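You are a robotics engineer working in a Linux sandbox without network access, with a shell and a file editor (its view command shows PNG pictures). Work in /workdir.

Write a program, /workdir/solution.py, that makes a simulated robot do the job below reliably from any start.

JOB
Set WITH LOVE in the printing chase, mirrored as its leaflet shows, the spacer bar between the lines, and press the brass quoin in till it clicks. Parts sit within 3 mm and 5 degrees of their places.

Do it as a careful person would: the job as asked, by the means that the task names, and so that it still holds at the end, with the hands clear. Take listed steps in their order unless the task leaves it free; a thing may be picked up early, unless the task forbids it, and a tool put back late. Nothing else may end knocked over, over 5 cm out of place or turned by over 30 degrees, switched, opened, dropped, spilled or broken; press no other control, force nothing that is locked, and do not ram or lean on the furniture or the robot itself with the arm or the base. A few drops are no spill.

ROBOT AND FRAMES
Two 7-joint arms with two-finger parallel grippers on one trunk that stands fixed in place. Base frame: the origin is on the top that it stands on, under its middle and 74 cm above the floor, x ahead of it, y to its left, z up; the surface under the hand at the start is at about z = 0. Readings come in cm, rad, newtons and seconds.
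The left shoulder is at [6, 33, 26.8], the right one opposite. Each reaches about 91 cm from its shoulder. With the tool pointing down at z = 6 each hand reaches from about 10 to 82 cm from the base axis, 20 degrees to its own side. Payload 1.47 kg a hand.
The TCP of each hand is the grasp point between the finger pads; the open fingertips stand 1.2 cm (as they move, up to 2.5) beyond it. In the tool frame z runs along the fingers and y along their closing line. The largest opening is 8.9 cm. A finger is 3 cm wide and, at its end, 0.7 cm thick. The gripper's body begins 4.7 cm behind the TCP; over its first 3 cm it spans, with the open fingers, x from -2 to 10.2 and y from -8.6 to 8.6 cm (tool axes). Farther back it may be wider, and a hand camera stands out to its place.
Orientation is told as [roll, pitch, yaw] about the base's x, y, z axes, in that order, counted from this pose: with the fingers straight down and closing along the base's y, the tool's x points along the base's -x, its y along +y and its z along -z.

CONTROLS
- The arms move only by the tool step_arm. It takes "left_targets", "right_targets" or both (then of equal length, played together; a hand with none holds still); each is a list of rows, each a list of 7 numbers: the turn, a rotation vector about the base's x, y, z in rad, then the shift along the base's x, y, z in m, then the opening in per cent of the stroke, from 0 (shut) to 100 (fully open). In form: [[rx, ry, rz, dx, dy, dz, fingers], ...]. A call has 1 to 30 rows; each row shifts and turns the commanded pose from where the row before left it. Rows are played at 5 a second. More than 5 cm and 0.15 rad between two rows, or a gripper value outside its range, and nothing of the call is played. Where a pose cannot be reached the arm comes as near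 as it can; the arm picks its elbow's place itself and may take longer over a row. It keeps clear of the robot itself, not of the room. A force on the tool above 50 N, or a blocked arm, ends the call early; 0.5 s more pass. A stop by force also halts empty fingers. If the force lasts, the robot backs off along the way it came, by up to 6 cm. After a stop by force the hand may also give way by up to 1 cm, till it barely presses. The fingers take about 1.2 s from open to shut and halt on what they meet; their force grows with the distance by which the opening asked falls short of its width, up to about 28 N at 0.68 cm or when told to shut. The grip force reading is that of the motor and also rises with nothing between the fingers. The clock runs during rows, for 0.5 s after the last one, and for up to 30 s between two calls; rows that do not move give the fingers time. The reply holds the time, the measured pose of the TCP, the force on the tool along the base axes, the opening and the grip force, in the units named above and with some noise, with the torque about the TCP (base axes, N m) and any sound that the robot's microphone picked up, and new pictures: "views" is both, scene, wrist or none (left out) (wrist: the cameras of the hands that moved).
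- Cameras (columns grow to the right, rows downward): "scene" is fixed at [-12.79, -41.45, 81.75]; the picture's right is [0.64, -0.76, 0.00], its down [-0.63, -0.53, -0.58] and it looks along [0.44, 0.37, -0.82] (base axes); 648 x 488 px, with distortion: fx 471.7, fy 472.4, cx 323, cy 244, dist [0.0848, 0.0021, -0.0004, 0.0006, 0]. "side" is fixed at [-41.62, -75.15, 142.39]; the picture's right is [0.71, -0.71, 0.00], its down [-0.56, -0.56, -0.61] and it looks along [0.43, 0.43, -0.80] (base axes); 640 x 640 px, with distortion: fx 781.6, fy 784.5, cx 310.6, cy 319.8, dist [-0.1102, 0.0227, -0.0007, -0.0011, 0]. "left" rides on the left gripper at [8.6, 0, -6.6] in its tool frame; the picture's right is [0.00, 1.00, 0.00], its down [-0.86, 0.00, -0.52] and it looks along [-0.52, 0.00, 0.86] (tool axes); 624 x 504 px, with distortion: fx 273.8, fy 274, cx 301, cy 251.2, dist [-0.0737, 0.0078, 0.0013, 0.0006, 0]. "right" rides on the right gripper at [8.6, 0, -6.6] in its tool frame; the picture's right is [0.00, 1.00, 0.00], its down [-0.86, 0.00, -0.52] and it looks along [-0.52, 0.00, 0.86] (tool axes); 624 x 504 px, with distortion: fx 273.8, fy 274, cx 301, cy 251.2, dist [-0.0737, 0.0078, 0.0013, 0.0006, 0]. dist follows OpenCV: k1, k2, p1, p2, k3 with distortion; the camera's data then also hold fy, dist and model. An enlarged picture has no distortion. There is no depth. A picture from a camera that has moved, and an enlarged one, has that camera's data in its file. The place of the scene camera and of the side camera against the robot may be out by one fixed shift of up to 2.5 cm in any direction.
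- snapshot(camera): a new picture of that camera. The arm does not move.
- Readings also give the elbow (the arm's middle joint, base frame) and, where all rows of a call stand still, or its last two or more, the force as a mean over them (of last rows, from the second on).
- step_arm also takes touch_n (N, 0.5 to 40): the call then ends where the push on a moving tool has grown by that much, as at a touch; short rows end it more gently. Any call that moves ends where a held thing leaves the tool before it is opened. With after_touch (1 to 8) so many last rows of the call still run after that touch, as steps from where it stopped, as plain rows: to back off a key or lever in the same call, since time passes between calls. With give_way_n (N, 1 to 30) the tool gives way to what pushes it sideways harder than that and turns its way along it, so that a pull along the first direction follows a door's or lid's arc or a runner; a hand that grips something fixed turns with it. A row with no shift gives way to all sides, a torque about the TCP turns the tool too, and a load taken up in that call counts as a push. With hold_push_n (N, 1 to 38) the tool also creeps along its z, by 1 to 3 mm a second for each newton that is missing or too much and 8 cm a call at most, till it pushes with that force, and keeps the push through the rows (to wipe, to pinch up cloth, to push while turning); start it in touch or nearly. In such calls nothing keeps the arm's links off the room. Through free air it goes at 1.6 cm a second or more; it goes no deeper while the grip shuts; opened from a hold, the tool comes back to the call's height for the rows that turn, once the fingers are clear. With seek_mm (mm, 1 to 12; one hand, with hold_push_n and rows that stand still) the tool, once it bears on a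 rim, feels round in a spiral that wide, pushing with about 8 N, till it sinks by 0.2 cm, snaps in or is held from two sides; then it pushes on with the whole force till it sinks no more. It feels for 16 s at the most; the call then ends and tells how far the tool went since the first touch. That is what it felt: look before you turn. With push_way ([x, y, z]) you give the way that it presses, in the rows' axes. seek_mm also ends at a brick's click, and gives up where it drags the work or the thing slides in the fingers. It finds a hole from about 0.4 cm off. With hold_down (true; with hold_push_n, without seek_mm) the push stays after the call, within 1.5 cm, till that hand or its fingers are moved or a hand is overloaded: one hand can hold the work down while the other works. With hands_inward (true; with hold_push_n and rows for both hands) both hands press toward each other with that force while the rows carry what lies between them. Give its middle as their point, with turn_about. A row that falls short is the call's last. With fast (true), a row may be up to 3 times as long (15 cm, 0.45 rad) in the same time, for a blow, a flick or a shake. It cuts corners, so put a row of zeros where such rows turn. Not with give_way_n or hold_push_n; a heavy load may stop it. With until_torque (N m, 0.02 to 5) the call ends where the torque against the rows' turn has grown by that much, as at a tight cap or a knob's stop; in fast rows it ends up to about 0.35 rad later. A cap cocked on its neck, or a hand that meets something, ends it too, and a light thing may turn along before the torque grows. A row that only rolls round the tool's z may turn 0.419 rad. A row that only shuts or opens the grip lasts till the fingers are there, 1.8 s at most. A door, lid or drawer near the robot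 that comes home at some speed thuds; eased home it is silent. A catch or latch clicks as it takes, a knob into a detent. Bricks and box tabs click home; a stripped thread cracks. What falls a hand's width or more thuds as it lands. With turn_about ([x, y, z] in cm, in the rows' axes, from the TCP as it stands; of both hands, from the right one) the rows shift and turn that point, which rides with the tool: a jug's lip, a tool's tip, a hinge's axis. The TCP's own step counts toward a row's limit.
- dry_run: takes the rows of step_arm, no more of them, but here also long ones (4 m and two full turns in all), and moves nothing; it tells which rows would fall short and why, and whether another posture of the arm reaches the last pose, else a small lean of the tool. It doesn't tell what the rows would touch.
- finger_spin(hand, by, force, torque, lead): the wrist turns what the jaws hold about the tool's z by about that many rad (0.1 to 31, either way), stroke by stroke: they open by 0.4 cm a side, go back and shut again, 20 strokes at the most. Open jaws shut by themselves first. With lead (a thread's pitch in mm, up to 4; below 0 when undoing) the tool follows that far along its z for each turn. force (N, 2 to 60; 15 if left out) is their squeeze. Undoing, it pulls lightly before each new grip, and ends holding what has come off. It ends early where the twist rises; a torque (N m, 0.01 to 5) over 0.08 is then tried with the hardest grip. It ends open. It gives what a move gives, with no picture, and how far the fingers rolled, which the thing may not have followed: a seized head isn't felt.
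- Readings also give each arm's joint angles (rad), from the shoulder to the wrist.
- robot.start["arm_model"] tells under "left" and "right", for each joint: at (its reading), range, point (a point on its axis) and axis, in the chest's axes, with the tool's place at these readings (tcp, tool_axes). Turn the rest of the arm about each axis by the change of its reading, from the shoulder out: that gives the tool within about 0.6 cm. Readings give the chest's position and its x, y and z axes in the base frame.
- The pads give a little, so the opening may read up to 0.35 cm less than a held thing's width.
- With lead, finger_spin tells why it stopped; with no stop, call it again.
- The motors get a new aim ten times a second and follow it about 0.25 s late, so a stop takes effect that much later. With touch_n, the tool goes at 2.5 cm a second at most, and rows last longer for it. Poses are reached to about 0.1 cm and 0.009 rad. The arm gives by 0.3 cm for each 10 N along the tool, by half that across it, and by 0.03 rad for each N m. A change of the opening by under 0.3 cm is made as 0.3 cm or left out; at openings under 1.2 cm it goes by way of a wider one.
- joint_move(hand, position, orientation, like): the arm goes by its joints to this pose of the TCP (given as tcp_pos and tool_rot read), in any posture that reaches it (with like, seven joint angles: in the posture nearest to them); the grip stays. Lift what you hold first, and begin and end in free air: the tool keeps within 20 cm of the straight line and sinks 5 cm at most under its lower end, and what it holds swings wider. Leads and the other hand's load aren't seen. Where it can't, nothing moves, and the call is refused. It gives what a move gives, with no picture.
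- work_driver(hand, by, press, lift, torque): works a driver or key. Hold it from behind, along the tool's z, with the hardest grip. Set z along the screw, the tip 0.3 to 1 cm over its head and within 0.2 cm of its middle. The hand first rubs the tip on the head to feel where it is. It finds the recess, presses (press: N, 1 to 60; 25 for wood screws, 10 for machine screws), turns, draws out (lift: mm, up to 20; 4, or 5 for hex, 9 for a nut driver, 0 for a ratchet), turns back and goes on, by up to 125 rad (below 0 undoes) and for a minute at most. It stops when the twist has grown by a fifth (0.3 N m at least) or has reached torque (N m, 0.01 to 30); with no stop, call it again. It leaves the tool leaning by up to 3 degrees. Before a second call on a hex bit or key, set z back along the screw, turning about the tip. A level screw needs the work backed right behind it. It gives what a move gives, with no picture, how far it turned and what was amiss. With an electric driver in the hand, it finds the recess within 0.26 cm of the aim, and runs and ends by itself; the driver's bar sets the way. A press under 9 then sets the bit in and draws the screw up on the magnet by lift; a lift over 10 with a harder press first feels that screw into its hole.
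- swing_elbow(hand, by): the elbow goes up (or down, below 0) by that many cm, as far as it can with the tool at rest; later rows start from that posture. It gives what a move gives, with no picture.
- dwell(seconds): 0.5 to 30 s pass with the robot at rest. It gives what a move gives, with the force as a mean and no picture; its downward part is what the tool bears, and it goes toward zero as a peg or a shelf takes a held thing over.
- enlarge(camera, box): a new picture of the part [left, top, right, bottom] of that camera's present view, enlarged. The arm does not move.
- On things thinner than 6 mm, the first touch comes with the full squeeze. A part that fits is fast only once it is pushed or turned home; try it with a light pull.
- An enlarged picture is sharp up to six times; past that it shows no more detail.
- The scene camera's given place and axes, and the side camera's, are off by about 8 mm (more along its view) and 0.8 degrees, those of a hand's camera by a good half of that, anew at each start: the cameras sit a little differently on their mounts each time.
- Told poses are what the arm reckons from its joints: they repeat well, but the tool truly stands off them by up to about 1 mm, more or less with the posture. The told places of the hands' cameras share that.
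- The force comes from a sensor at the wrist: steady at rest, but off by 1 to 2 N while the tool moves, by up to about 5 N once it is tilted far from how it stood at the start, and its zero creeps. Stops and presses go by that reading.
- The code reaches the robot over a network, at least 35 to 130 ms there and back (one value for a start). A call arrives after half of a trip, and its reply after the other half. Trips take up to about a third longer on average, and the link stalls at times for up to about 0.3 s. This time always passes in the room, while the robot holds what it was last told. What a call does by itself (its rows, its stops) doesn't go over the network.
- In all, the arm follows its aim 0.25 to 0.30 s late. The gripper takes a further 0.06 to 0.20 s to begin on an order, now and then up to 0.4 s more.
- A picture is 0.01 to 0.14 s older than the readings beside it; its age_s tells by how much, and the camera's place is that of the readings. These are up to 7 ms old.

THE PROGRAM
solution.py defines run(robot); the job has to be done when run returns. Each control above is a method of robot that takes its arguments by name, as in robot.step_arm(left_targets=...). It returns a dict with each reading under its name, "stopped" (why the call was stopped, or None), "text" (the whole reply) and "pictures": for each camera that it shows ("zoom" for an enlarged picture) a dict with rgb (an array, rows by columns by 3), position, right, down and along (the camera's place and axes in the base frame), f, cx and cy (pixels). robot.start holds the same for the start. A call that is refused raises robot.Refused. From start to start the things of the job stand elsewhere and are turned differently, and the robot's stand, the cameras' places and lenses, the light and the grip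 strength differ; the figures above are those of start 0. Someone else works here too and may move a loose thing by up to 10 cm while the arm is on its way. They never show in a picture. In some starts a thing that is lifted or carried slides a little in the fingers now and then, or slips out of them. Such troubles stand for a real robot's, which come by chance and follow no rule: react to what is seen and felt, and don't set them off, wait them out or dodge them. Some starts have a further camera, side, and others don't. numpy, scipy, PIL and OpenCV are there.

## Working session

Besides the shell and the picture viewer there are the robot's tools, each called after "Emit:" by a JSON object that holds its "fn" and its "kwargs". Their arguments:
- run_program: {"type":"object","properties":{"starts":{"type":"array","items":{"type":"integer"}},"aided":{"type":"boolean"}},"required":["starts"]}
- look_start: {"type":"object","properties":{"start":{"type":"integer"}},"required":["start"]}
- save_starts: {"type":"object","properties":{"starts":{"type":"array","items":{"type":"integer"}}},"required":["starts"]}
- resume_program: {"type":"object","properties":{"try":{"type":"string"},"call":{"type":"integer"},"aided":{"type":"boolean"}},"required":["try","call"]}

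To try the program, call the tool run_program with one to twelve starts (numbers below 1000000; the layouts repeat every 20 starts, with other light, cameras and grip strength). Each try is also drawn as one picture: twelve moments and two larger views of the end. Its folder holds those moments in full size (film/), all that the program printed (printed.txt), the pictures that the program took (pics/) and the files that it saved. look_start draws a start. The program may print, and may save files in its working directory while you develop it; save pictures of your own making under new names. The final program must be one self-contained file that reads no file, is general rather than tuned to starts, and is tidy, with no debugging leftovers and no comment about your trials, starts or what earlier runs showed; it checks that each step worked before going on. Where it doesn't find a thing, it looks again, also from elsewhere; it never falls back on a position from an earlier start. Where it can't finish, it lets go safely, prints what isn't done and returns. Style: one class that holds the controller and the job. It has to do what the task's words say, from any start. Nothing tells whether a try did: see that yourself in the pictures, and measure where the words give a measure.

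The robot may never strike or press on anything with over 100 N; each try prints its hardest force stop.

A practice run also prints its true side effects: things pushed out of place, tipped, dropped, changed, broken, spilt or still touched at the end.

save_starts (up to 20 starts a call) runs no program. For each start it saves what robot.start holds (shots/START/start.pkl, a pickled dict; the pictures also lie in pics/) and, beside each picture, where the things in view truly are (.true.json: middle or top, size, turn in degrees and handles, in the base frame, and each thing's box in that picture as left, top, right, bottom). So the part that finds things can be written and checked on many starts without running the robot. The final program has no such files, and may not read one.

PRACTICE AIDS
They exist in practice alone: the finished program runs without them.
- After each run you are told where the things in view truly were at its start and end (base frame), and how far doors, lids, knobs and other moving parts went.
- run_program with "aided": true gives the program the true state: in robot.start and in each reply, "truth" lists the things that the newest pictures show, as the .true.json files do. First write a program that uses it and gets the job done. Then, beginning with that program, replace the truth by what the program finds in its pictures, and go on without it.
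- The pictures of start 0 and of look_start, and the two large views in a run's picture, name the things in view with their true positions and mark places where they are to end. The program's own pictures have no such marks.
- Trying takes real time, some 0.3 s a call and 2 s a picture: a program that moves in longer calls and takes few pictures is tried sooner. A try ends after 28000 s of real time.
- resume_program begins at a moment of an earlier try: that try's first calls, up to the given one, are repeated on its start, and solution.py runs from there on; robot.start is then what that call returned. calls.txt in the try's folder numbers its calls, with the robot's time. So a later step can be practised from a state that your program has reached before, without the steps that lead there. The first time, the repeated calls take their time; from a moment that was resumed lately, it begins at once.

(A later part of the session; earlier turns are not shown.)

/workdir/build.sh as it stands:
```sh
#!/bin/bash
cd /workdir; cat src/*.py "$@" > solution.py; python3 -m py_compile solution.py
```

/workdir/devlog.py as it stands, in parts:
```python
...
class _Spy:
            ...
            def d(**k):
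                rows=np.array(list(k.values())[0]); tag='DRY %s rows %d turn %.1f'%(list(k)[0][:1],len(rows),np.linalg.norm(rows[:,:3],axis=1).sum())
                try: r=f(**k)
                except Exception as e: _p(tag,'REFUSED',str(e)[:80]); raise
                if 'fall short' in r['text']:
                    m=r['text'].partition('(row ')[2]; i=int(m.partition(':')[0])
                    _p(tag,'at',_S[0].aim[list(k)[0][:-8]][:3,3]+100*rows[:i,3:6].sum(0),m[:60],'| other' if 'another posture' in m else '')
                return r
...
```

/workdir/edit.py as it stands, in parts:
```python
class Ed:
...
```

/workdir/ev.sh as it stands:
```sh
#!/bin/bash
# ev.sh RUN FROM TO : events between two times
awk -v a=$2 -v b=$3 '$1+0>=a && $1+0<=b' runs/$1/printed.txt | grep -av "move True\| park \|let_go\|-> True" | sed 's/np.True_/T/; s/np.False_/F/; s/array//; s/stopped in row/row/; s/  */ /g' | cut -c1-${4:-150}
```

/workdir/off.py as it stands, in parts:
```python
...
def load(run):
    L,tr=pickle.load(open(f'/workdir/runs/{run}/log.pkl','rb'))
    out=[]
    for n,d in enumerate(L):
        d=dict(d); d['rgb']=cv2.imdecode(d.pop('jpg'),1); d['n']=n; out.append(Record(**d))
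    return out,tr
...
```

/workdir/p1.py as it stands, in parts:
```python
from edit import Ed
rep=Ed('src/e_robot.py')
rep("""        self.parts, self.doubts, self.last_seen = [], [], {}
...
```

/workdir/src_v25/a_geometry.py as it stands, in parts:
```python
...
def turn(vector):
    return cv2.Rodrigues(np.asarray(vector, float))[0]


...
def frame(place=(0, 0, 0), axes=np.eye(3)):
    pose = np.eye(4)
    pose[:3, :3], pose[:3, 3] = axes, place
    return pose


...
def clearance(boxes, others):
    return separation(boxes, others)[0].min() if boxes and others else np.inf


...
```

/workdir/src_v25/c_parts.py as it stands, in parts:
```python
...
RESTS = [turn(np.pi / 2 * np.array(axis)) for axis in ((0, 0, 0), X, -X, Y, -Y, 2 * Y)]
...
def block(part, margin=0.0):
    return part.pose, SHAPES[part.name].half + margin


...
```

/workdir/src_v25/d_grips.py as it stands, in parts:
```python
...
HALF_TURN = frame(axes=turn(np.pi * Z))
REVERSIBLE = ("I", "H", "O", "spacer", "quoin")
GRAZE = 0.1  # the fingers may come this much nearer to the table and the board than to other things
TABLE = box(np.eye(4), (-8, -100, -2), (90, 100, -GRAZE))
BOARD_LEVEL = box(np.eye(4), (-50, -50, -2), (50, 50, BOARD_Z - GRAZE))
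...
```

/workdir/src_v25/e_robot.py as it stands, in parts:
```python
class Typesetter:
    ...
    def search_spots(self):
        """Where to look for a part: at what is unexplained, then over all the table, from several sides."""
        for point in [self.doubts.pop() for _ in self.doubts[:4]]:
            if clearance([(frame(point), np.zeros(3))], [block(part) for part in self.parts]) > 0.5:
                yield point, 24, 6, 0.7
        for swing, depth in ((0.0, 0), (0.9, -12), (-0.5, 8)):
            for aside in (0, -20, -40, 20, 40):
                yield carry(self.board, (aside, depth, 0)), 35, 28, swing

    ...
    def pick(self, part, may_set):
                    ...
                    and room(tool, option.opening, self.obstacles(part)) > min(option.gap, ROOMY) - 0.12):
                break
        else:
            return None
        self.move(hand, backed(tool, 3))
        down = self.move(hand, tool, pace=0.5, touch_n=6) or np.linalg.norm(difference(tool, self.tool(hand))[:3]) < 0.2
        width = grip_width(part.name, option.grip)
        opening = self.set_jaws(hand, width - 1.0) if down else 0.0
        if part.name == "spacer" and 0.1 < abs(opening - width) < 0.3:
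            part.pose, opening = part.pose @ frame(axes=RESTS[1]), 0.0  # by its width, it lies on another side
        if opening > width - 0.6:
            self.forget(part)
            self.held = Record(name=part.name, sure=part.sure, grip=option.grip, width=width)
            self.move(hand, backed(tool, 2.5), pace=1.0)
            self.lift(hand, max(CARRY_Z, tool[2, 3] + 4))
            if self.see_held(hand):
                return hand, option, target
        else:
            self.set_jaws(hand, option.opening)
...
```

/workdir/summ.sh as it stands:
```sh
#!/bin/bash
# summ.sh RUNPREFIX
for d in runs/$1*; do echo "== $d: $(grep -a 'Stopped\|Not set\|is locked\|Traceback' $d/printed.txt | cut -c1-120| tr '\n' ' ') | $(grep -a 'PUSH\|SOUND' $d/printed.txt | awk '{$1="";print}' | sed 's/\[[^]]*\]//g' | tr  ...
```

Emit:
{"fn": "run_program", "kwargs": {"starts": [460,463,473,482,487,488,491,495], "aided": true}}

```text
start 460: the program ran to its end; ended at 1542 s after 1131 calls; force stops 0; side effects: none; picture: runs/035_start460/film.png
truly, at the start (base frame, cm): wooden w letter middle [32.3, 29.5, 1.8], turned -99.0 degrees; wooden i letter middle [35.4, -4.1, 1.8], turned 27.0 degrees; wooden t letter middle [14.6, -10.9, 1.7], turned 157.0 degrees; wooden h letter middle [38.9, 24.5, 1.8], turned -11.0 degrees; wooden l letter middle [14.6, -24.0, 1.7], turned 129.0 degrees; wooden o letter middle [14.4, -0.5, 1.7], turned 130.0 degrees; wooden v letter middle [38.7, -25.4, 1.8], turned -89.0 degrees; wooden e letter middle [41.2, 12.7, 1.2], turned -95.0 degrees; brown spacer bar middle [35.0, -24.0, 1.3], turned -90.0 degrees; brass spring quoin middle [35.0, 20.0, 1.6], turned 0.0 degrees; greeting leaflet middle [55.7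, 1.3, 13.3], turned -87.0 degrees; iron printing chase middle [25.0, -2.0, 1.5], turned -90.0 degrees; type project board middle [27.0, -2.0, 0.3], turned -90.0 degrees; wooden u letter middle [20.0, -24.3, 1.8], turned -88.0 degrees; wooden y letter middle [20.0, 27.1, 1.8], turned -89.0 degrees
truly, at the end (base frame, cm): wooden w letter middle [27.5, -6.2, 2.5], turned -90.0 degrees; wooden i letter middle [27.5, -3.5, 2.5], turned 90.0 degrees; wooden t letter middle [27.5, -1.5, 2.5], turned -90.0 degrees; wooden h letter middle [27.5, 1.2, 2.5], turned -90.0 degrees; wooden l letter middle [22.7, -7.1, 2.5], turned -90.0 degrees; wooden o letter middle [22.7, -4.4, 2.5], turned 90.0 degrees; wooden v letter middle [22.7, -1.4, 2.5], turned -90.0 degrees; wooden e letter middle [22.7, 1.3, 2.5], turned -90.0 degrees; brown spacer bar middle [25.1, -2.8, 2.0], turned -90.0 degrees; brass spring quoin middle [25.0, 3.4, 2.3], turned -90.0 degrees; tea towel middle [34.5, -73.6, 1.6], its own corners [[32.0, -66.3, 0.1], [21.7, -75.9, 0.1], [46.2, -78.9, 0.4], [39.3, -62.0, 0.2]], 28% lying open; sealed card blank case middle [54.0, 71.0, 4.7], turned -93.0 degrees; wooden y letter middle [20.0, 27.1, 1.8], turned -89.0 degrees; wooden u letter middle [20.0, -24.3, 1.8], turned -88.0 degrees

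start 463: the program ran to its end; ended at 1403 s after 1092 calls; force stops 0; side effects: none; picture: runs/035_start463/film.png
truly, at the start (base frame, cm): wooden w letter middle [34.8, 34.3, 1.8], turned 66.0 degrees; wooden i letter middle [43.6, -8.1, 1.8], turned 150.0 degrees; wooden t letter middle [19.5, -5.5, 1.7], turned -163.0 degrees; wooden h letter middle [21.7, 22.8, 1.8], turned -11.0 degrees; wooden l letter middle [13.0, -20.7, 1.2], turned -93.0 degrees; wooden o letter middle [19.5, 8.6, 1.7], turned -176.0 degrees; wooden v letter middle [32.3, -29.3, 1.8], turned 176.0 degrees; wooden e letter middle [43.1, 14.0, 1.8], turned -175.0 degrees; brown spacer bar middle [40.0, -19.0, 1.3], turned -90.0 degrees; brass spring quoin middle [40.0, 25.0, 1.6], turned 0.0 degrees; greeting leaflet middle [58.1, -1.4, 13.3], turned -91.0 degrees; type project board middle [32.0, 3.0, 0.3], turned -90.0 degrees; iron printing chase middle [30.0, 3.0, 1.5], turned -90.0 degrees; wooden u letter middle [25.0, -19.3, 1.8], turned -88.0 degrees; tea towel middle [39.5, -68.6, 1.6], its own corners [[37.0, -61.3, 0.1], [26.7, -70.9, 0.1], [51.2, -73.9, 0.4], [44.3, -57.1, 0.2]], 28% lying open; wooden y letter middle [25.0, 32.1, 1.8], turned -89.0 degrees
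truly, at the end (base frame, cm): wooden w letter middle [32.5, -1.2, 2.5], turned -90.0 degrees; wooden i letter middle [32.5, 1.5, 2.5], turned 90.0 degrees; wooden t letter middle [32.5, 3.5, 2.5], turned -90.0 degrees; wooden h letter middle [32.5, 6.2, 2.5], turned -90.0 degrees; wooden l letter middle [27.7, -2.1, 2.5], turned -90.0 degrees; wooden o letter middle [27.7, 0.6, 2.5], turned 90.0 degrees; wooden v letter middle [27.6, 3.6, 2.5], turned -90.0 degrees; wooden e letter middle [27.6, 6.3, 2.5], turned -90.0 degrees; brown spacer bar middle [30.1, 2.2, 2.0], turned 90.0 degrees; brass spring quoin middle [30.0, 8.4, 2.3], turned -90.0 degrees; tea towel middle [39.5, -68.6, 1.6], its own corners [[37.0, -61.3, 0.1], [26.7, -70.9, 0.1], [51.2, -73.9, 0.4], [44.3, -57.1, 0.2]], 28% lying open; wooden y letter middle [25.0, 32.1, 1.8], turned -89.0 degrees; wooden u letter middle [25.0, -19.3, 1.8], turned -88.0 degrees

start 473: the program ran to its end; ended at 855 s after 540 calls; force stops 0; side effects: none; picture: runs/035_start473/film.png
truly, at the start (base frame, cm): wooden w letter middle [41.2, 33.8, 1.8], turned -32.0 degrees; wooden i letter middle [40.8, 14.5, 1.8], turned 135.0 degrees; wooden t letter middle [34.2, -23.2, 1.8], turned 70.0 degrees; wooden h letter middle [33.3, 29.5, 1.8], turned -147.0 degrees; wooden l letter middle [18.5, -24.2, 1.5], turned 35.0 degrees; wooden o letter middle [16.8, 4.8, 1.2], turned 177.0 degrees; wooden v letter middle [29.7, -34.5, 1.2], turned -63.0 degrees; wooden e letter middle [40.9, -7.6, 1.8], turned -117.0 degrees; brown spacer bar middle [40.0, -19.0, 1.3], turned -90.0 degrees; brass spring quoin middle [40.0, 25.0, 1.6], turned 0.0 degrees; greeting leaflet middle [57.9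, 8.4, 13.3], turned -88.0 degrees; type project board middle [32.0, 3.0, 0.3], turned -90.0 degrees; iron printing chase middle [30.0, 3.0, 1.5], turned -90.0 degrees; wooden u letter middle [25.0, -19.3, 1.8], turned -88.0 degrees; wooden y letter middle [25.0, 32.1, 1.8], turned -89.0 degrees
truly, at the end (base frame, cm): wooden w letter middle [32.5, -1.2, 2.5], turned -90.0 degrees; wooden i letter middle [32.5, 1.5, 2.5], turned 90.0 degrees; wooden t letter middle [32.5, 3.6, 2.5], turned -90.0 degrees; wooden h letter middle [32.5, 6.3, 2.5], turned 90.0 degrees; wooden l letter middle [27.7, -2.0, 2.5], turned -90.0 degrees; wooden o letter middle [33.0, -16.3, 1.8], turned 179.0 degrees; wooden v letter middle [29.7, -34.5, 1.2], turned -63.0 degrees; wooden e letter middle [40.9, -7.6, 1.8], turned -117.0 degrees; brown spacer bar middle [30.1, 2.2, 2.0], turned -90.0 degrees; brass spring quoin middle [40.0, 25.0, 1.6], turned 0.0 degrees; tea towel middle [39.5, -68.6, 1.6], its own corners [[37.0, -61.3, 0.1], [26.7, -70.9, 0.1], [51.2, -73.9, 0.4], [44.3, -57.0, 0.2]], 28% lying open; wooden y letter middle [25.0, 32.1, 1.8], turned -89.0 degrees; sealed card blank case middle [59.0, 76.0, 4.7], turned -93.0 degrees; wooden u letter middle [25.0, -19.3, 1.8], turned -88.0 degrees

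start 482: the program ran to its end; ended at 1902 s after 1436 calls; force stops 0; side effects: none; picture: runs/035_start482/film.png
truly, at the start (base frame, cm): wooden w letter middle [26.0, 27.0, 1.8], turned -51.0 degrees; wooden i letter middle [36.5, -9.6, 1.8], turned 102.0 degrees; wooden t letter middle [20.0, -12.5, 1.8], turned -86.0 degrees; wooden h letter middle [29.1, 35.8, 1.8], turned 45.0 degrees; wooden l letter middle [17.8, -28.4, 1.8], turned -22.0 degrees; wooden o letter middle [15.8, 17.6, 1.8], turned 140.0 degrees; wooden v letter middle [26.9, -26.2, 1.8], turned 100.0 degrees; wooden e letter middle [39.8, 13.9, 1.6], turned -105.0 degrees; brown spacer bar middle [35.0, -19.0, 1.3], turned -90.0 degrees; brass spring quoin middle [35.0, 25.0, 1.6], turned 0.0 degrees; greeting leaflet middle [53.9, -3.5, 13.3], turned -92.0 degrees; type project board middle [27.0, 3.0, 0.3], turned -90.0 degrees; iron printing chase middle [25.0, 3.0, 1.5], turned -90.0 degrees; wooden u letter middle [20.0, -19.3, 1.8], turned -88.0 degrees; wooden y letter middle [20.0, 32.1, 1.8], turned -89.0 degrees
truly, at the end (base frame, cm): wooden w letter middle [27.5, -1.2, 2.5], turned -90.0 degrees; wooden i letter middle [27.5, 1.5, 2.5], turned 90.0 degrees; wooden t letter middle [27.5, 3.6, 2.5], turned -90.0 degrees; wooden h letter middle [27.5, 6.3, 2.5], turned 90.0 degrees; wooden l letter middle [22.6, -2.0, 2.5], turned -90.0 degrees; wooden o letter middle [22.7, 0.6, 2.5], turned -90.0 degrees; wooden v letter middle [22.7, 3.6, 2.5], turned -90.0 degrees; wooden e letter middle [22.7, 6.4, 2.5], turned -90.0 degrees; brown spacer bar middle [25.1, 2.2, 2.0], turned -90.0 degrees; brass spring quoin middle [35.0, 25.0, 1.6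], turned 0.0 degrees; tea towel middle [34.5, -68.6, 1.6], its own corners [[32.0, -61.3, 0.1], [21.7, -70.9, 0.1], [46.2, -73.9, 0.4], [39.3, -57.0, 0.2]], 28% lying open; sealed card blank case middle [54.0, 76.0, 4.7], turned -93.0 degrees; wooden y letter middle [20.0, 32.1, 1.8], turned -89.0 degrees; wooden u letter middle [20.0, -19.3, 1.8], turned -88.0 degrees

start 487: the program ran to its end; ended at 1879 s after 1430 calls; force stops 0; side effects: none; picture: runs/035_start487/film.png
truly, at the start (base frame, cm): wooden w letter middle [33.6, 34.5, 1.8], turned 115.0 degrees; wooden i letter middle [45.8, -15.0, 1.2], turned -64.0 degrees; wooden t letter middle [28.5, -34.0, 1.2], turned -53.0 degrees; wooden h letter middle [23.4, 23.9, 1.8], turned -163.0 degrees; wooden l letter middle [11.9, -21.2, 1.2], turned 151.0 degrees; wooden o letter middle [16.7, 7.7, 1.2], turned -117.0 degrees; wooden v letter middle [33.2, -25.0, 1.8], turned 4.0 degrees; wooden e letter middle [46.2, 16.6, 1.3], turned -3.0 degrees; brown spacer bar middle [40.0, -19.0, 1.3], turned -90.0 degrees; brass spring quoin middle [40.0, 25.0, 1.6], turned 0.0 degrees; greeting leaflet middle [59.2, 0.6, 13.3], turned -89.0 degrees; type project board middle [32.0, 3.0, 0.3], turned -90.0 degrees; iron printing chase middle [30.0, 3.0, 1.5], turned -90.0 degrees; wooden u letter middle [25.0, -19.3, 1.8], turned -88.0 degrees
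truly, at the end (base frame, cm): wooden w letter middle [32.5, -1.2, 2.5], turned -90.0 degrees; wooden i letter middle [32.5, 1.5, 2.5], turned -90.0 degrees; wooden t letter middle [32.5, 3.5, 2.5], turned -90.0 degrees; wooden h letter middle [32.5, 6.2, 2.5], turned -90.0 degrees; wooden l letter middle [27.7, -2.1, 2.5], turned -90.0 degrees; wooden o letter middle [27.7, 0.7, 2.5], turned 0.0 degrees; wooden v letter middle [27.6, 3.7, 2.5], turned -90.0 degrees; wooden e letter middle [27.7, 6.5, 2.5], turned -90.0 degrees; brown spacer bar middle [30.1, 2.2, 2.0], turned -90.0 degrees; brass spring quoin middle [30.0, 8.4, 2.3], turned 90.0 degrees; tea towel middle [39.5, -68.6, 1.6], its own corners [[37.0, -61.3, 0.1], [26.7, -70.9, 0.1], [51.2, -73.9, 0.4], [44.3, -57.0, 0.2]], 28% lying open; wooden y letter middle [25.0, 31.9, 1.8], turned -88.0 degrees; sealed card blank case middle [59.0, 76.0, 4.7], turned -93.0 degrees; wooden u letter middle [25.0, -19.3, 1.8], turned -88.0 degrees

start 488: the program ran to its end; ended at 1949 s after 1401 calls; force stops 0; side effects: none; picture: runs/035_start488/film.png
truly, at the start (base frame, cm): wooden w letter middle [33.3, 44.9, 1.8], turned -99.0 degrees; wooden i letter middle [32.9, -3.2, 1.8], turned 82.0 degrees; wooden t letter middle [29.6, -20.8, 1.6], turned -158.0 degrees; wooden h letter middle [31.9, 27.4, 1.8], turned -44.0 degrees; wooden l letter middle [19.6, -9.0, 1.7], turned 102.0 degrees; wooden o letter middle [21.2, 30.5, 1.8], turned -22.0 degrees; wooden v letter middle [36.6, -19.3, 1.8], turned -151.0 degrees; wooden e letter middle [44.8, 4.4, 1.6], turned 124.0 degrees; brown spacer bar middle [40.0, -9.0, 1.3], turned -90.0 degrees; brass spring quoin middle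 [40.0, 35.0, 1.6], turned 0.0 degrees; greeting leaflet middle [58.4, 8.8, 13.3], turned -89.0 degrees; iron printing chase middle [30.0, 13.0, 1.5], turned -90.0 degrees; type project board middle [32.0, 13.0, 0.3], turned -90.0 degrees; wooden u letter middle [25.0, -9.3, 1.8], turned -88.0 degrees; wooden y letter middle [25.0, 42.1, 1.8], turned -89.0 degrees
truly, at the end (base frame, cm): wooden w letter middle [32.5, 8.8, 2.5], turned -90.0 degrees; wooden i letter middle [32.5, 11.5, 2.5], turned 90.0 degrees; wooden t letter middle [32.5, 13.5, 2.5], turned -90.0 degrees; wooden h letter middle [32.4, 16.2, 2.5], turned 90.0 degrees; wooden l letter middle [27.6, 8.0, 2.5], turned -90.0 degrees; wooden o letter middle [27.6, 10.6, 2.5], turned 90.0 degrees; wooden v letter middle [27.6, 13.6, 2.5], turned -90.0 degrees; wooden e letter middle [27.6, 16.4, 2.5], turned -90.0 degrees; brown spacer bar middle [30.0, 12.2, 2.0], turned -90.0 degrees; brass spring quoin middle [30.0, 18.4, 2.3], turned -90.0 degrees; tea towel middle [39.5, -58.6, 1.6], its own corners [[37.0, -51.3, 0.1], [26.7, -60.9, 0.1], [51.2, -63.9, 0.4], [44.3, -47.0, 0.2]], 28% lying open; wooden y letter middle [25.0, 42.1, 1.8], turned -89.0 degrees; sealed card blank case middle [59.0, 86.0, 4.7], turned -93.0 degrees

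start 491: the program ran to its end; ended at 1310 s after 935 calls; force stops 0; side effects: none; picture: runs/035_start491/film.png
truly, at the start (base frame, cm): wooden w letter middle [29.3, 29.5, 1.8], turned 38.0 degrees; wooden i letter middle [40.4, 14.9, 1.8], turned -20.0 degrees; wooden t letter middle [31.9, -2.4, 1.8], turned -64.0 degrees; wooden h letter middle [21.5, 35.3, 1.8], turned -110.0 degrees; wooden l letter middle [28.8, -14.4, 1.8], turned 143.0 degrees; wooden o letter middle [18.7, 21.3, 1.5], turned -166.0 degrees; wooden v letter middle [33.1, -20.4, 1.7], turned -55.0 degrees; wooden e letter middle [44.8, 26.2, 1.6], turned -173.0 degrees; brown spacer bar middle [40.0, -9.0, 1.3], turned -90.0 degrees; brass spring quoin middle [40.0, 35.0, 1.6], turned 0.0 degrees; greeting leaflet middle [58.6, 4.6, 13.3], turned -90.0 degrees; iron printing chase middle [30.0, 13.0, 1.5], turned -90.0 degrees; type project board middle [32.0, 13.0, 0.3], turned -90.0 degrees; wooden u letter middle [25.0, -9.3, 1.8], turned -88.0 degrees; wooden y letter middle [25.0, 42.1, 1.8], turned -89.0 degrees
truly, at the end (base frame, cm): wooden w letter middle [32.5, 8.8, 2.5], turned -90.0 degrees; wooden i letter middle [32.5, 11.5, 2.5], turned 90.0 degrees; wooden t letter middle [32.5, 13.5, 2.5], turned -90.0 degrees; wooden h letter middle [32.5, 16.2, 2.5], turned -90.0 degrees; wooden l letter middle [27.6, 7.9, 2.5], turned -90.0 degrees; wooden o letter middle [27.6, 10.6, 2.5], turned 90.0 degrees; wooden v letter middle [27.7, 13.6, 2.5], turned -90.0 degrees; wooden e letter middle [27.7, 16.3, 2.5], turned -90.0 degrees; brown spacer bar middle [30.1, 12.2, 2.0], turned 90.0 degrees; brass spring quoin middle [30.0, 18.4,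 2.3], turned -90.0 degrees; tea towel middle [39.5, -58.6, 1.6], its own corners [[37.0, -51.3, 0.1], [26.7, -60.9, 0.1], [51.2, -63.9, 0.4], [44.3, -47.1, 0.2]], 28% lying open; wooden y letter middle [25.0, 42.1, 1.8], turned -89.0 degrees; sealed card blank case middle [59.0, 86.0, 4.7], turned -93.0 degrees

start 495: the program ran to its end; ended at 1346 s after 1045 calls; force stops 0; side effects: none; picture: runs/035_start495/film.png
truly, at the start (base frame, cm): wooden w letter middle [35.3, 37.0, 1.6], turned 137.0 degrees; wooden i letter middle [41.0, 0.8, 1.8], turned -59.0 degrees; wooden t letter middle [29.9, -29.1, 1.8], turned 37.0 degrees; wooden h letter middle [30.5, 27.6, 1.8], turned -112.0 degrees; wooden l letter middle [6.1, -21.6, 1.2], turned 125.0 degrees; wooden o letter middle [22.6, 18.9, 1.8], turned 179.0 degrees; wooden v letter middle [19.4, -4.3, 1.6], turned -74.0 degrees; wooden e letter middle [41.2, 11.3, 1.8], turned 23.0 degrees; brown spacer bar middle [41.3, -20.0, 1.3], turned -148.0 degrees; brass spring quoin middle [40.0, 25.0, 1.6], turned 0.0 degrees; greeting leaflet middle [59.5, 9.8, 13.3], turned -96.0 degrees; type project board middle [32.0, 3.0, 0.3], turned -90.0 degrees; iron printing chase middle [30.0, 3.0, 1.5], turned -90.0 degrees; wooden u letter middle [25.0, -19.3, 1.8], turned -88.0 degrees; wooden y letter middle [25.0, 32.1, 1.8], turned -89.0 degrees; tea towel middle [39.5, -68.6, 1.6], its own corners [[37.0, -61.3, 0.1], [26.7, -70.9, 0.1], [51.2, -73.9, 0.4], [44.3, -57.0, 0.2]], 28% lying open
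truly, at the end (base frame, cm): wooden w letter middle [32.5, -1.2, 2.5], turned -90.0 degrees; wooden i letter middle [32.5, 1.5, 2.5], turned -90.0 degrees; wooden t letter middle [32.5, 3.5, 2.5], turned -90.0 degrees; wooden h letter middle [32.5, 6.2, 2.5], turned 90.0 degrees; wooden l letter middle [27.7, -2.0, 2.5], turned -90.0 degrees; wooden o letter middle [27.6, 0.6, 2.5], turned 90.0 degrees; wooden v letter middle [27.7, 3.6, 2.5], turned -90.0 degrees; wooden e letter middle [27.7, 6.4, 2.5], turned -90.0 degrees; brown spacer bar middle [30.1, 2.2, 2.0], turned -90.0 degrees; brass spring quoin middle [30.0, 8.4, 2.3], turned -90.0 degrees; tea towel middle [39.5, -68.6, 1.6], its own corners [[37.0, -61.3, 0.1], [26.7, -70.9, 0.1], [51.2, -73.9, 0.4], [44.3, -57.0, 0.2]], 28% lying open; wooden y letter middle [25.0, 32.2, 1.8], turned -91.0 degrees; sealed card blank case middle [59.0, 76.0, 4.7], turned -93.0 degrees; wooden u letter middle [25.0, -19.3, 1.8], turned -88.0 degrees
```

```bash
cd /workdir; ./summ.sh 035 | cut -c1-220; grep -a -A30 Traceback runs/035*/printed.txt | tail -8 | cut -c1-200; echo; ./ev.sh 035_start473 760 900 140 | grep -av "recheck #[0-9]* [A-Za-z]* off\|DRY\|chase #" | tail -25
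```

```text
== runs/035_start460: WITH LOVE is set and the quoin is locked.  |  PUSH 15   snap;
   adv: W W W W I I T T T H H H H spacer spacer spacer L L L L O O V V V V E E O quoin   set_in False: 0 overlook: 4 lost: 3 left: 0
== runs/035_start463: WITH LOVE is set and the quoin is locked.  |  PUSH 15   snap;
   adv: W W W I T H H H spacer spacer W W spacer spacer spacer spacer L L L L L O O V E E quoin quoin quoin quoin   set_in False: 0 overlook: 5 lost: 4 left: 0
== runs/035_start473: Traceback (most recent call last): Stopped: 'types.SimpleNamespace' object has no attribute 'share'. Not set: O, V, E, quoin - the quoin is not locked.  | 
   adv: W W I T H spacer spacer spacer L L L L O O O   set_in False: 0 overlook: 1 lost: 4 left: 0
== runs/035_start482: Stopped: the quoin was not found. Not set: quoin - the quoin is not locked.  | 
   adv: W W I I I I T T H H H H H spacer spacer spacer spacer L L O O O O O V V V V V V V V E E E E quoin   set_in False: 3 overlook: 5 lost: 8 left: 0
== runs/035_start487: WITH LOVE is set and the quoin is locked.  |  PUSH 15   snap;
   adv: W I I I I T T H spacer spacer spacer L L O O O O O O O V V L V E E E quoin quoin V quoin O quoin quoin E E E E E O quoin quoin   set_in False: 2 overlook: 13 lost: 14 left: 2
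== runs/035_start488: WITH LOVE is set and the quoin is locked.  |  PUSH 15   snap;
   adv: W W I I I I I I I I T T T T H H H spacer spacer spacer spacer spacer spacer spacer spacer L L O O V V V V E E E E quoin quoin   set_in False: 0 overlook: 8 lost: 9 left: 0
== runs/035_start491: WITH LOVE is set and the quoin is locked.  |  PUSH 15   snap;
   adv: W W I I I I T T H spacer spacer spacer L L L O O O V V E E E E quoin quoin   set_in False: 0 overlook: 3 lost: 1 left: 1
== runs/035_start495: WITH LOVE is set and the quoin is locked.  |  PUSH 15   snap;
   adv: W W W I T T H H H H H spacer spacer spacer L L L L L O V V E quoin quoin E quoin   set_in False: 1 overlook: 3 lost: 6 left: 0
runs/035_start473/printed.txt-    if after: after(self,r,*a,**k)
runs/035_start473/printed.txt-              ~~~~~^^^^^^^^^^^^^^^
runs/035_start473/printed.txt-  File "solution.py", line 1811, in <lambda>
runs/035_start473/printed.txt-    _wrap('note',lambda s,r,p:_p('note #%d'%(len(_LOG)-1),_f(p),'share %.2f'%p.share),True)
runs/035_start473/printed.txt-                                                                             ^^^^^^^
runs/035_start473/printed.txt-AttributeError: 'types.SimpleNamespace' object has no attribute 'share'. Did you mean: 'sure'?
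runs/035_start473/printed.txt-
runs/035_start473/printed.txt-Stopped: 'types.SimpleNamespace' object has no attribute 'share'.

 785.6 held #175 True (T, ([ 0.1 , 0.23, 1.46, -26.42, 0.22, 0.29])) open 3.09
 785.6 set_aside right [ 32.93 -16.04 2.21] yaw -180.0 tilt 90.0
 794.1 held #176 True (T, ([-0.07, 0.43, 0.24, -4.65, 0.37, 0.01])) open 3.09
 798.5 move False row 9 (right hand at [20.18 2.98 4.48] miss [ 0.04 -0.01 1.18 0. 0. 0. ] F [-0.5, 1.0, 0.4] open 3.09
 804.7 advance O
 804.7 inspect <V? [ 32.96 -15.96 3.44] yaw 179.6 tilt 78.5>
```

```bash
cd /workdir; grep -a "<O\|DROP O\| O off\|advance O" runs/035_start487/printed.txt | sed 's/np.True_/T/; s/array//; s/  */ /g' | cut -c1-170 | head -50
```

```text
 58.2 note #12 <O [16.69 7.55 1.16] yaw 63.5 tilt 0.0> share 1.00
 661.6 advance O
 670.0 plan <O [16.71 7.54 1.16] yaw 63.4 tilt 0.0> (left, <aim3 open 4.8 gap 0.80 grip [ 0.32 -0. 2.84]>, [27.52 0.73 2.45] yaw 90.0 tilt 0.1)
 692.5 DROP O [-26.66 -4.12 8.56]
 692.5 advance O
 696.2 note #158 <O [25.42 33.82 2.28] yaw -75.5 tilt 22.8> share 1.00
 707.5 plan <O [25.42 33.82 2.28] yaw -75.5 tilt 22.8> (right, <aim3 open 4.8 gap 0.80 grip [-0.32 0. 2.84]>, [27.52 0.73 2.45] yaw -90.0 tilt 0.1)
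 707.5 plan <O [25.42 33.82 2.28] yaw -75.5 tilt 22.8> (right, <aim3 open 4.8 gap 0.80 grip [ 0.32 -0. 2.84]>, [27.52 0.73 2.45] yaw 90.0 tilt 0.1)
 707.5 plan <O [25.42 33.82 2.28] yaw -75.5 tilt 22.8> (right, <aim3 open 4.8 gap 0.80 grip [ 0.32 -0. 2.84]>, [27.52 0.73 2.45] yaw 90.0 tilt 0.1)
 717.7 recheck #159 LOST <O [25.42 33.82 2.28] yaw -75.5 tilt 22.8>
 717.7 advance O
 818.6 advance O
 826.6 advance O
 834.3 note #175 <O [25.19 32.87 2.7 ] yaw 13.0 tilt 5.4> share 1.00
 834.3 plan <O [25.19 32.87 2.7 ] yaw 13.0 tilt 5.4> (left, <aim3 open 4.8 gap 0.80 grip [-0.32 0. 2.84]>, [27.52 0.73 2.45] yaw -90.0 tilt 0.1)
 842.8 recheck #176 LOST <O [25.19 32.87 2.7 ] yaw 13.0 tilt 5.4>
 842.8 note #178 <O [23.89 32.58 2.41] yaw 14.1 tilt 21.8> share 1.00
 842.8 advance O
 842.8 plan <O [23.89 32.58 2.41] yaw 14.1 tilt 21.8> (left, <aim3 open 4.8 gap 0.80 grip [-0.32 0. 2.84]>, [27.52 0.73 2.45] yaw -90.0 tilt 0.1)
 850.9 plan <O [23.99 32.68 2.9 ] yaw 9.5 tilt 16.2> (left, <aim3 open 4.8 gap 0.80 grip [-0.32 0. 2.84]>, [27.52 0.73 2.45] yaw -90.0 tilt 0.1)
 886.3 advance O
 886.3 plan <O [32.99 15.58 1.77] yaw -89.7 tilt 0.0> (left, <aim3 open 4.8 gap 0.80 grip [ 0.32 -0. 2.84]>, [27.64 0.49 2.47] yaw 90.2 tilt 0.2)
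 929.7 recheck #200 O off [-0.22 0.03 -0. 0.12 -0.1 0.06]
 971.5 recheck #212 O off [-0.25 0.03 0.01 -0. -0.25 0.02]
 986.4 recheck #218 O off [-0.22 0.18 0. -0.12 0.02 0.05]
1018.2 recheck #233 O off [-0.23 0.04 -0.01 0.18 -0.03 -0.1 ]
1061.9 recheck #244 O off [-0.15 0.04 0. 0.07 -0.07 0.06]
1162.8 recheck #268 O off [ 0.02 0.04 -0.01 0.15 -0. 0.53]
1199.6 recheck #282 LOST <O [27.57 0.74 2.47] yaw 90.6 tilt 0.1>
1319.7 recheck #333 O off [-0.03 0.1 -0. 0.12 -0.06 4.01]
1319.7 advance O
1327.2 recheck #345 O off [-0.03 0.14 -0. 0.06 -0.05 8.19]
1363.6 recheck #354 O off [ 0.01 0.06 -0.01 0.2 -0.03 0.79]
1543.6 recheck #392 O off [-0.03 0.13 -0. 0.1 0.02 -0.84]
1563.2 recheck #405 O off [-0.07 0.12 -0.01 0.23 -0.03 0.1 ]
1570.8 recheck #418 O off [-0.08 0.11 -0.01 0.23 -0.06 0.42]
1643.8 recheck #444 O off [-0.07 0.1 -0.01 0.21 -0.03 1.55]
1671.9 recheck #454 O off [ 0. 0.03 -0.01 0.22 0.01 0.42]
1727.7 recheck #474 O off [ 0.15 0.12 -0.22 5.86 -6.86 2.52]
1777.6 advance O
1782.0 recheck #498 O off [-0.13 0.1 -0.01 0.23 -0.03 -0.72]
1850.0 recheck #528 O off [-0.07 0.11 -0.01 0.19 -0.04 -0.1 ]
1869.1 recheck #541 O off [-0.09 0.11 -0.01 0.23 -0.06 0.2 ]
```

```bash
cd /workdir; sed -i "s/'share %.2f'%p.share/'share %.2f'%getattr(p,'share',-1)/" devlog.py; cat > t27.py <<'E'
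import glob,re,collections
H=collections.defaultdict(list)
for f in sorted(glob.glob('runs/0[23]*/printed.txt')):
    name=None
    for l in open(f,errors='ignore'):
        m=re.search(r' plan <(\w+)\?? .*<aim(\d) open',l)
        if m: name=(m[1],m[2]); first=True
        m=re.search(r'held #\d+ True.*open ([\d.]+)',l)
        if m and name and first:
            H[name[0],name[1]=='3'].append((float(m[1]),f[5:17])); first=False
for k in sorted(H):
    if k[0] in('O','spacer','W','V'):
        c=collections.Counter(round(o,2) for o,_ in H[k]); print(k,sorted(c.items()))
print([x for x in H['O',True] if x[0]<3.15])
E
python t27.py; ./ev.sh 035_start487 842 930 150 | grep -av "DRY\|chase #"| head -20
```

```text
('O', False) [(2.33, 1), (2.95, 1), (3.02, 1), (3.03, 1), (3.04, 12), (3.19, 2), (3.2, 16)]
('O', True) [(3.05, 2), (3.18, 3), (3.19, 18), (3.2, 39), (3.21, 4)]
('V', False) [(2.95, 8), (3.09, 1), (3.19, 3), (3.2, 2)]
('V', True) [(3.18, 3), (3.19, 16), (3.2, 34), (3.21, 4)]
('W', False) [(2.3, 1), (3.19, 4), (3.2, 4), (4.0, 3), (4.01, 1), (4.02, 1)]
('W', True) [(3.18, 2), (3.19, 21), (3.2, 39), (3.21, 5)]
('spacer', False) [(1.4, 8), (1.41, 1), (1.6, 7)]
('spacer', True) [(1.58, 2), (1.59, 4), (1.6, 40), (1.61, 16), (1.63, 1), (1.64, 1)]
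[(3.05, '035_start487'), (3.05, '035_start487')]
 842.8 recheck #176 LOST <O [25.19 32.87 2.7 ] yaw 13.0 tilt 5.4>
 842.8 note #178 <O [23.89 32.58 2.41] yaw 14.1 tilt 21.8> share 1.00
 842.8 advance O
 842.8 plan <O [23.89 32.58 2.41] yaw 14.1 tilt 21.8> (left, <aim3 open 4.8 gap 0.80 grip [-0.32 0. 2.84]>, [27.52 0.73 2.45] yaw -90.0 tilt 0.1)
 850.9 plan <O [23.99 32.68 2.9 ] yaw 9.5 tilt 16.2> (left, <aim3 open 4.8 gap 0.80 grip [-0.32 0. 2.84]>, [27.52 0.73 2.45] yaw -90.0 tilt 0.1)
 865.6 held #185 True (T, ([ 0.07, 0.16, -0.48, -0.28, 9.62, -0.11])) open 3.05
 865.6 set_in left [0. 0. 0.] yaw 0.0 tilt 0.0
 871.4 held #186 True (T, ([-0.24, -0.14, 0.09, -0.05, -2.57, -0.22])) open 3.05
 871.4 -> False
 871.4 set_aside left
 875.8 held #188 True (T, ([ 0.03, -0.02, 0.02, 0.07, 0.25, 0.08])) open 3.05
 880.7 move False row 12 (left hand at [-13.64 2.9 4.1 ] miss [-0.01 -0.03 0.07 0. 0. 0. ] F [0.8, 0.1, 1.2] open 3.05
 886.3 advance O
 886.3 plan <O [32.99 15.58 1.77] yaw -89.7 tilt 0.0> (left, <aim3 open 4.8 gap 0.80 grip [ 0.32 -0. 2.84]>, [27.64 0.49 2.47] yaw 90.2 tilt 0.2)
 903.9 held #194 True (T, ([-0.04, 0.02, 0.17, -0.03, 4.99, 0. ])) open 3.05
 903.9 set_in left [0. 0. 0.] yaw 180.0 tilt 0.0
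 910.9 held #195 True (T, ([ 0.16, -0.04, -0.02, 0.11, -1.57, -0.02])) open 3.05
 915.3 move False row 9 (left hand) at [ 1.49 -2.79 6.43] miss [-0.08 0.02 0.08 0. 0. 0. ] F [0.1, 0.1, 0.3] open 3.05
 921.8 move False row 3 (left hand) at [ 1.6 -2.28 5.5 ] miss [ 0.01 0.47 -0.1 0.63 0.06 0.22] F [0.3, 1.6, 0.7] open 3.05
 929.7 recheck #198 spacer off [ 0.01 0.02 0. 0.17 -0.16 0.03]
```

```bash
cd /workdir; grep -a "quoin" runs/035_start482/printed.txt | sed 's/np.True_/T/; s/array//; s/  */ /g' | cut -c1-150 | head -20; t=$(grep -a "advance quoin" runs/035_start482/printed.txt | head -1 | awk '{print int($1)}'); ./ev.sh 035_start482 $t 2000 120 | grep -av "recheck #[0-9]* [A-Za-z]* off\|DRY\|chase #\|travel" | head -30
```

```text
 60.9 note #16 <quoin [35.09 25.21 1.6 ] yaw 180.0 tilt 0.0> share 1.00
 514.3 recheck #121 LOST <quoin [35.08 25.18 1.6 ] yaw -179.9 tilt 0.0>
 514.3 note #123 <quoin? [35.05 23.45 2.58] yaw -179.9 tilt 7.5> share 0.93
 529.8 recheck #125 LOST <quoin? [35.05 23.45 2.58] yaw -179.9 tilt 7.5>
1752.2 advance quoin
Stopped: the quoin was not found.
Not set: quoin - the quoin is not locked.
1752.2 advance quoin
1752.2 survey [35.05 23.45 2.58] 26 16
1764.5 survey [25.05 3. 0. ] 35 28 0.00
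1768.7 survey [25.01 23. 0. ] 35 28 0.00
1776.7 survey [24.96 43. 0. ] 35 28 0.00
1782.8 survey [ 25.09 -17. 0. ] 35 28 0.00
1793.4 survey [ 25.13 -37. 0. ] 35 28 0.00
1800.1 survey [13.05 2.98 0. ] 35 28 0.90
1811.0 survey [13.01 22.98 0. ] 35 28 0.90
1822.1 survey [12.96 42.98 0. ] 35 28 0.90
1830.0 survey [ 13.09 -17.02 0. ] 35 28 0.90
1842.6 survey [ 13.13 -37.02 0. ] 35 28 0.90
1849.9 survey [33.05 3.02 0. ] 35 28 -0.50
1862.1 survey [33.01 23.02 0. ] 35 28 -0.50
1869.7 survey [32.96 43.02 0. ] 35 28 -0.50
1877.4 survey [ 33.09 -16.98 0. ] 35 28 -0.50
1889.9 survey [ 33.13 -36.98 0. ] 35 28 -0.50
```

```bash
cd /workdir; ./ev.sh 035_start482 480 560 140 | grep -av "DRY\|chase #"| head -24; python - <<'E'
exec(open('/workdir/off.py').read())
L,_=load('035_start482')
for v in L:
    if v.t>1750 and v.t<1780: print(v.n,v.by[0],None if v.point is None else v.point.round(1),end='; ')
print([(n,p[:3,3].round(1).tolist(),u) for n,p,u in L[-1].parts])
E
```

```text
 482.9 recheck #114 I off [-0.02 -0.05 0.01 0.11 -0.16 -0.16]
 482.9 recheck #115 T off [-0.01 -0.02 0. 0.11 -0.16 -0.2 ]
 482.9 advance H
 482.9 plan <H [29.14 35.99 1.76] yaw 45.2 tilt 0.0> (left, <aim3 open 4.8 gap 0.80 grip [-0.47 0. 2.54]>, [27.53 6.41 2.49] yaw -90.0 tilt 
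 499.6 held #119 True (T, ([-0.05, -0.07, 0.89, 0.37, -0.33, 0.14])) open 2.88
 510.3 DROP H [-22.77 9.83 8.53]
 510.3 held #119 False None open 2.2
 510.3 advance H
 510.3 survey [34.97 22.43 0. ] 26 16
 514.3 recheck #121 LOST <quoin [35.08 25.18 1.6 ] yaw -179.9 tilt 0.0>
 514.3 note #123 <H [34.83 28.86 2.57] yaw 87.6 tilt 10.2> share 1.00
 514.3 note #123 <quoin? [35.05 23.45 2.58] yaw -179.9 tilt 7.5> share 0.93
 514.3 plan <H [34.83 28.86 2.57] yaw 87.6 tilt 10.2> (left, <aim3 open 4.8 gap 0.53 grip [-0.47 0. 2.54]>, [27.53 6.41 2.49] yaw -90.0 tilt
 529.8 recheck #124 LOST <H [34.83 28.86 2.57] yaw 87.6 tilt 10.2>
 529.8 recheck #125 LOST <quoin? [35.05 23.45 2.58] yaw -179.9 tilt 7.5>
 529.8 note #127 <H [34.8 27.25 2.39] yaw -92.6 tilt 15.7> share 1.00
 529.8 note #127 <I? [34.98 22.97 1.48] yaw -179.6 tilt 8.1> share 0.83
 529.8 advance H
 529.8 plan <H [34.8 27.25 2.39] yaw -92.6 tilt 15.7> (left, <aim3 open 4.8 gap 0.80 grip [-0.47 0. 2.54]>, [27.53 6.41 2.49] yaw -90.0 tilt
 543.0 recheck #128 LOST <H [34.8 27.25 2.39] yaw -92.6 tilt 15.7>
 543.0 note #131 <H [35.33 29. 2.59] yaw -97.2 tilt 14.3> share 1.00
 543.0 note #131 <I? [35.06 26.11 1.76] yaw -4.7 tilt 0.0> share 0.86
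 543.0 advance H
 543.0 plan <H [35.33 29. 2.59] yaw -97.2 tilt 14.3> (left, <aim3 open 4.8 gap 0.71 grip [-0.47 0. 2.54]>, [27.53 6.41 2.49] yaw -90.0 tilt 
427 recheck_chase [25.1  3.   2.3]; 428 recheck [22.7  3.7  2.5]; 429 recheck [22.8  6.3  2.5]; 430 scan None; 431 recheck [35.  22.8  1.8]; 432 recheck [34.9 27.   1.8]; 433 scan None; 434 recheck_chase [25.1  3.   2.4]; 435 recheck [ 20.  -19.3   1.8]; 436 recheck [27.6 -1.   2.4]; 437 recheck [27.6  1.7  2.4]; 438 recheck [27.6  3.7  2.4]; 439 recheck [27.6  6.4  2.4]; 440 recheck [25.2  2.3  1.9]; 441 recheck [22.8 -1.9  2.4]; 442 recheck [22.7  0.8  2.4]; 443 recheck [35.1 22.8  1.8]; 444 recheck [35.1 27.4  1.8]; 445 recheck [22.8  3.8  2.4]; 446 recheck [22.8  6.5  2.4]; 447 scan None; 448 recheck_chase [25.1  3.1  2.3]; 449 recheck [20.  32.2  1.8]; 450 recheck [27.5 -1.1  2.4]; 451 recheck [27.5  1.6  2.4]; 452 recheck [27.5  3.7  2.4]; 453 recheck [27.5  6.4  2.4]; 454 recheck [25.1  2.3  1.9]; 455 recheck [22.6 -1.9  2.4]; 456 recheck [22.7  0.8  2.4]; 457 recheck [35.1 22.8  1.8]; 458 recheck [35.1 27.3  1.8]; 459 recheck [22.7  3.8  2.4]; 460 recheck [22.7  6.5  2.4]; 461 scan None; [('Y', [20.0, 32.3, 1.8], True), ('U', [20.1, -19.4, 1.8], True), ('W', [27.5, -1.2, 2.4], True), ('I', [27.5, 1.5, 2.4], True), ('T', [27.4, 3.6, 2.4], True), ('H', [27.4, 6.3, 2.4], True), ('spacer', [25.0, 2.2, 1.9], True), ('L', [22.6, -2.0, 2.4], True), ('O', [22.6, 0.7, 2.4], True), ('I', [35.0, 23.2, 1.8], np.False_), ('I', [35.0, 27.6, 1.8], np.False_), ('V', [22.6, 3.7, 2.4], True), ('E', [22.6, 6.4, 2.4], True)]
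```

```bash
cd /workdir; python - <<'E'
from edit import Ed
rep=Ed('src/e_robot.py')
rep('''        """Where to look for a part: at what is unexplained, then over all the table, from several sides."""
        for point in [self.doubts.pop() for _ in self.doubts[:4]]:
            if clearance([(frame(point), np.zeros(3))], [block(part) for part in self.parts]) > 0.5:
                yield point, 24, 6, 0.7
        for swing, depth in ((0.0, 0), (0.9, -12), (-0.5, 8)):
            for aside in (0, -20, -40, 20, 40):
''','''        """Where to look for a part: at what is only guessed or unexplained, then over all the table; from three sides."""
        for swing, depth in ((0.0, 0), (0.9, -12), (-0.5, 8)):
            guessed = [part.pose[:3, 3] for part in self.parts if not part.sure]
            self.parts = [part for part in self.parts if part.sure]
            for point in guessed + [self.doubts.pop() for _ in self.doubts[:4]]:
                if clearance([(frame(point), np.zeros(3))], [block(part) for part in self.parts]) > 0.5:
                    yield point, 24, 6, swing + 0.7
            for aside in (0, -20, -40, 20, 40):
''')
rep('''        if part.name == "spacer" and 0.1 < abs(opening - width) < 0.3:
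            part.pose, opening = part.pose @ frame(axes=RESTS[1]), 0.0  # by its width, it lies on another side
''','''        if part.sure and part.name in NEARLY_SQUARE and 0.1 < abs(opening - width) < 0.3:
            part.pose, opening = part.pose @ NEARLY_SQUARE[part.name], 0.0  # by its width, it lies a quarter turn round
''')
rep=Ed('src/d_grips.py')
rep('''REVERSIBLE = ("I", "H", "O", "spacer", "quoin")
''','''REVERSIBLE = ("I", "H", "O", "spacer", "quoin")
NEARLY_SQUARE = {"O": frame(axes=turn(np.pi / 2 * Z)), "spacer": frame(axes=turn(np.pi / 2 * X))}
''')
E
cat mkresume.py; cat v/stop30.py; grep -a "advance quoin" runs/035_start482/printed.txt
```

```text
"""mkresume.py RUN TIME [extra.py]: solution.py that goes on from the advance at TIME; prints the call number"""
import sys,pickle,base64,subprocess,numpy as np
run,T=sys.argv[1],float(sys.argv[2])
L,_=pickle.load(open(f'runs/{run}/log.pkl','rb'))
nxt=next((v for v in L if v['t']>T+0.05),L[-1]); prev=[v for v in L if v['t']<=T+0.05]
mount={v['hand']:np.linalg.inv(v['told'])@v['pose'] for v in prev}; white={v['hand']:v['white'] for v in prev}
st=dict(parts=nxt['parts'],chase=nxt['chase'],board=nxt['board'],leaflet=nxt['leaflet'],mount=mount,white=white,active=prev[-1]['hand'],placed=sorted({p[0] for v in prev for p in v['parts'] if p[2] and v['chase'] is not None and np.abs((np.linalg.inv(v['chase'])@p[1])[:2,3]).max()<6.2}-set('UY')))
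calls=[l.split() for l in open(f'runs/{run}/calls.txt')]
k=max(int(c[0]) for c in calls if c[3] in('step_arm','joint_move') and float(c[1])<=T+0.06)
def plain(x):
    if isinstance(x,np.ndarray): return 'np.array(%r)'%(x.tolist(),)
    if isinstance(x,dict): return '{'+','.join('%r:%s'%(a,plain(b)) for a,b in x.items())+'}'
    if isinstance(x,(list,tuple)): return '['+','.join(map(plain,x))+']'
    return repr(bool(x)) if isinstance(x,np.bool_) else repr(x)
lens=pickle.load(open(f'runs/{run}/log.pkl','rb'))[1]
open('v/res.py','w').write('''
_ST=%s
def _prep(self):
    for k,x in _ST.items(): setattr(self,k,x)
    self.leaflet=tuple(self.leaflet); self.parts=[Record(name=n,pose=p,sure=u) for n,p,u in _ST['parts']]; self.chase_seen_by=self.active; self.placed=set(self.placed)
    for h in SIDE: self.jaws[h]=min(STROKE,self.now[h+'_opening']+0.01)
Typesetter.prepare=_prep
_init0=_init
def _init(self,robot):
    st=dict(robot.start)
    st['pictures']={h:robot.snapshot(camera=h)['pictures'][h] for h in SIDE}
    if 'arm_model' not in st: st['arm_model']={h:dict(point=[[6,SIDE[h]*33,0]]) for h in SIDE}
    robot.start=st; _init0(self,robot)
'''%plain(st))
subprocess.run(['./build.sh','devlog.py','v/res.py',*sys.argv[3:]]); print('call',k)

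_adv=Typesetter.advance; _cnt=[0]
def _stopping(self,name):
    _cnt[0]+=1
    if _cnt[0]>_MAXADV: raise RuntimeError('dev stop')
    return _adv(self,name)
Typesetter.advance=_stopping
_MAXADV=30
1752.2  advance quoin
```

```bash
cd /workdir; sed 's/_MAXADV=30/_MAXADV=3/' v/stop30.py > v/stop3.py; python mkresume.py 035_start487 886.3 v/stop3.py; cp solution.py v/r487.py; python mkresume.py 035_start482 1752.2 v/stop30.py
```

```text
call 624
call 1240
```

Emit:
{"fn": "resume_program", "kwargs": {"try": "035_start482", "call": 1240, "aided": true}}

```text
start 482: the program ran to its end; ended at 1864 s after 122 calls; force stops 0; side effects: none; picture: runs/036_start482/film.png
truly, at the start (base frame, cm): wooden w letter middle [26.0, 27.0, 1.8], turned -51.0 degrees; wooden i letter middle [36.5, -9.6, 1.8], turned 102.0 degrees; wooden t letter middle [20.0, -12.5, 1.8], turned -86.0 degrees; wooden h letter middle [29.1, 35.8, 1.8], turned 45.0 degrees; wooden l letter middle [17.8, -28.4, 1.8], turned -22.0 degrees; wooden o letter middle [15.8, 17.6, 1.8], turned 140.0 degrees; wooden v letter middle [26.9, -26.2, 1.8], turned 100.0 degrees; wooden e letter middle [39.8, 13.9, 1.6], turned -105.0 degrees; brown spacer bar middle [35.0, -19.0, 1.3], turned -90.0 degrees; brass spring quoin middle [35.0, 25.0, 1.6], turned 0.0 degrees; greeting leaflet middle [53.9, -3.5, 13.3], turned -92.0 degrees; type project board middle [27.0, 3.0, 0.3], turned -90.0 degrees; iron printing chase middle [25.0, 3.0, 1.5], turned -90.0 degrees; wooden u letter middle [20.0, -19.3, 1.8], turned -88.0 degrees; wooden y letter middle [20.0, 32.1, 1.8], turned -89.0 degrees
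truly, at the end (base frame, cm): wooden w letter middle [27.5, -1.2, 2.5], turned -90.0 degrees; wooden i letter middle [27.5, 1.5, 2.5], turned 90.0 degrees; wooden t letter middle [27.5, 3.5, 2.5], turned -90.0 degrees; wooden h letter middle [27.5, 6.2, 2.5], turned 90.0 degrees; wooden l letter middle [22.6, -2.0, 2.5], turned -90.0 degrees; wooden o letter middle [22.6, 0.6, 2.5], turned -90.0 degrees; wooden v letter middle [22.6, 3.6, 2.5], turned -90.0 degrees; wooden e letter middle [22.7, 6.4, 2.5], turned -90.0 degrees; brown spacer bar middle [25.1, 2.2, 2.0], turned -90.0 degrees; brass spring quoin middle [25.0, 8.4, 2.3], turned -90.0 degrees; tea towel middle [34.5, -68.6, 1.6], its own corners [[32.0, -61.3, 0.1], [21.7, -70.9, 0.1], [46.2, -73.9, 0.4], [39.3, -57.0, 0.2]], 28% lying open; sealed card blank case middle [54.0, 76.0, 4.7], turned -93.0 degrees; wooden y letter middle [20.0, 32.1, 1.8], turned -89.0 degrees; wooden u letter middle [20.0, -19.3, 1.8], turned -88.0 degrees
```

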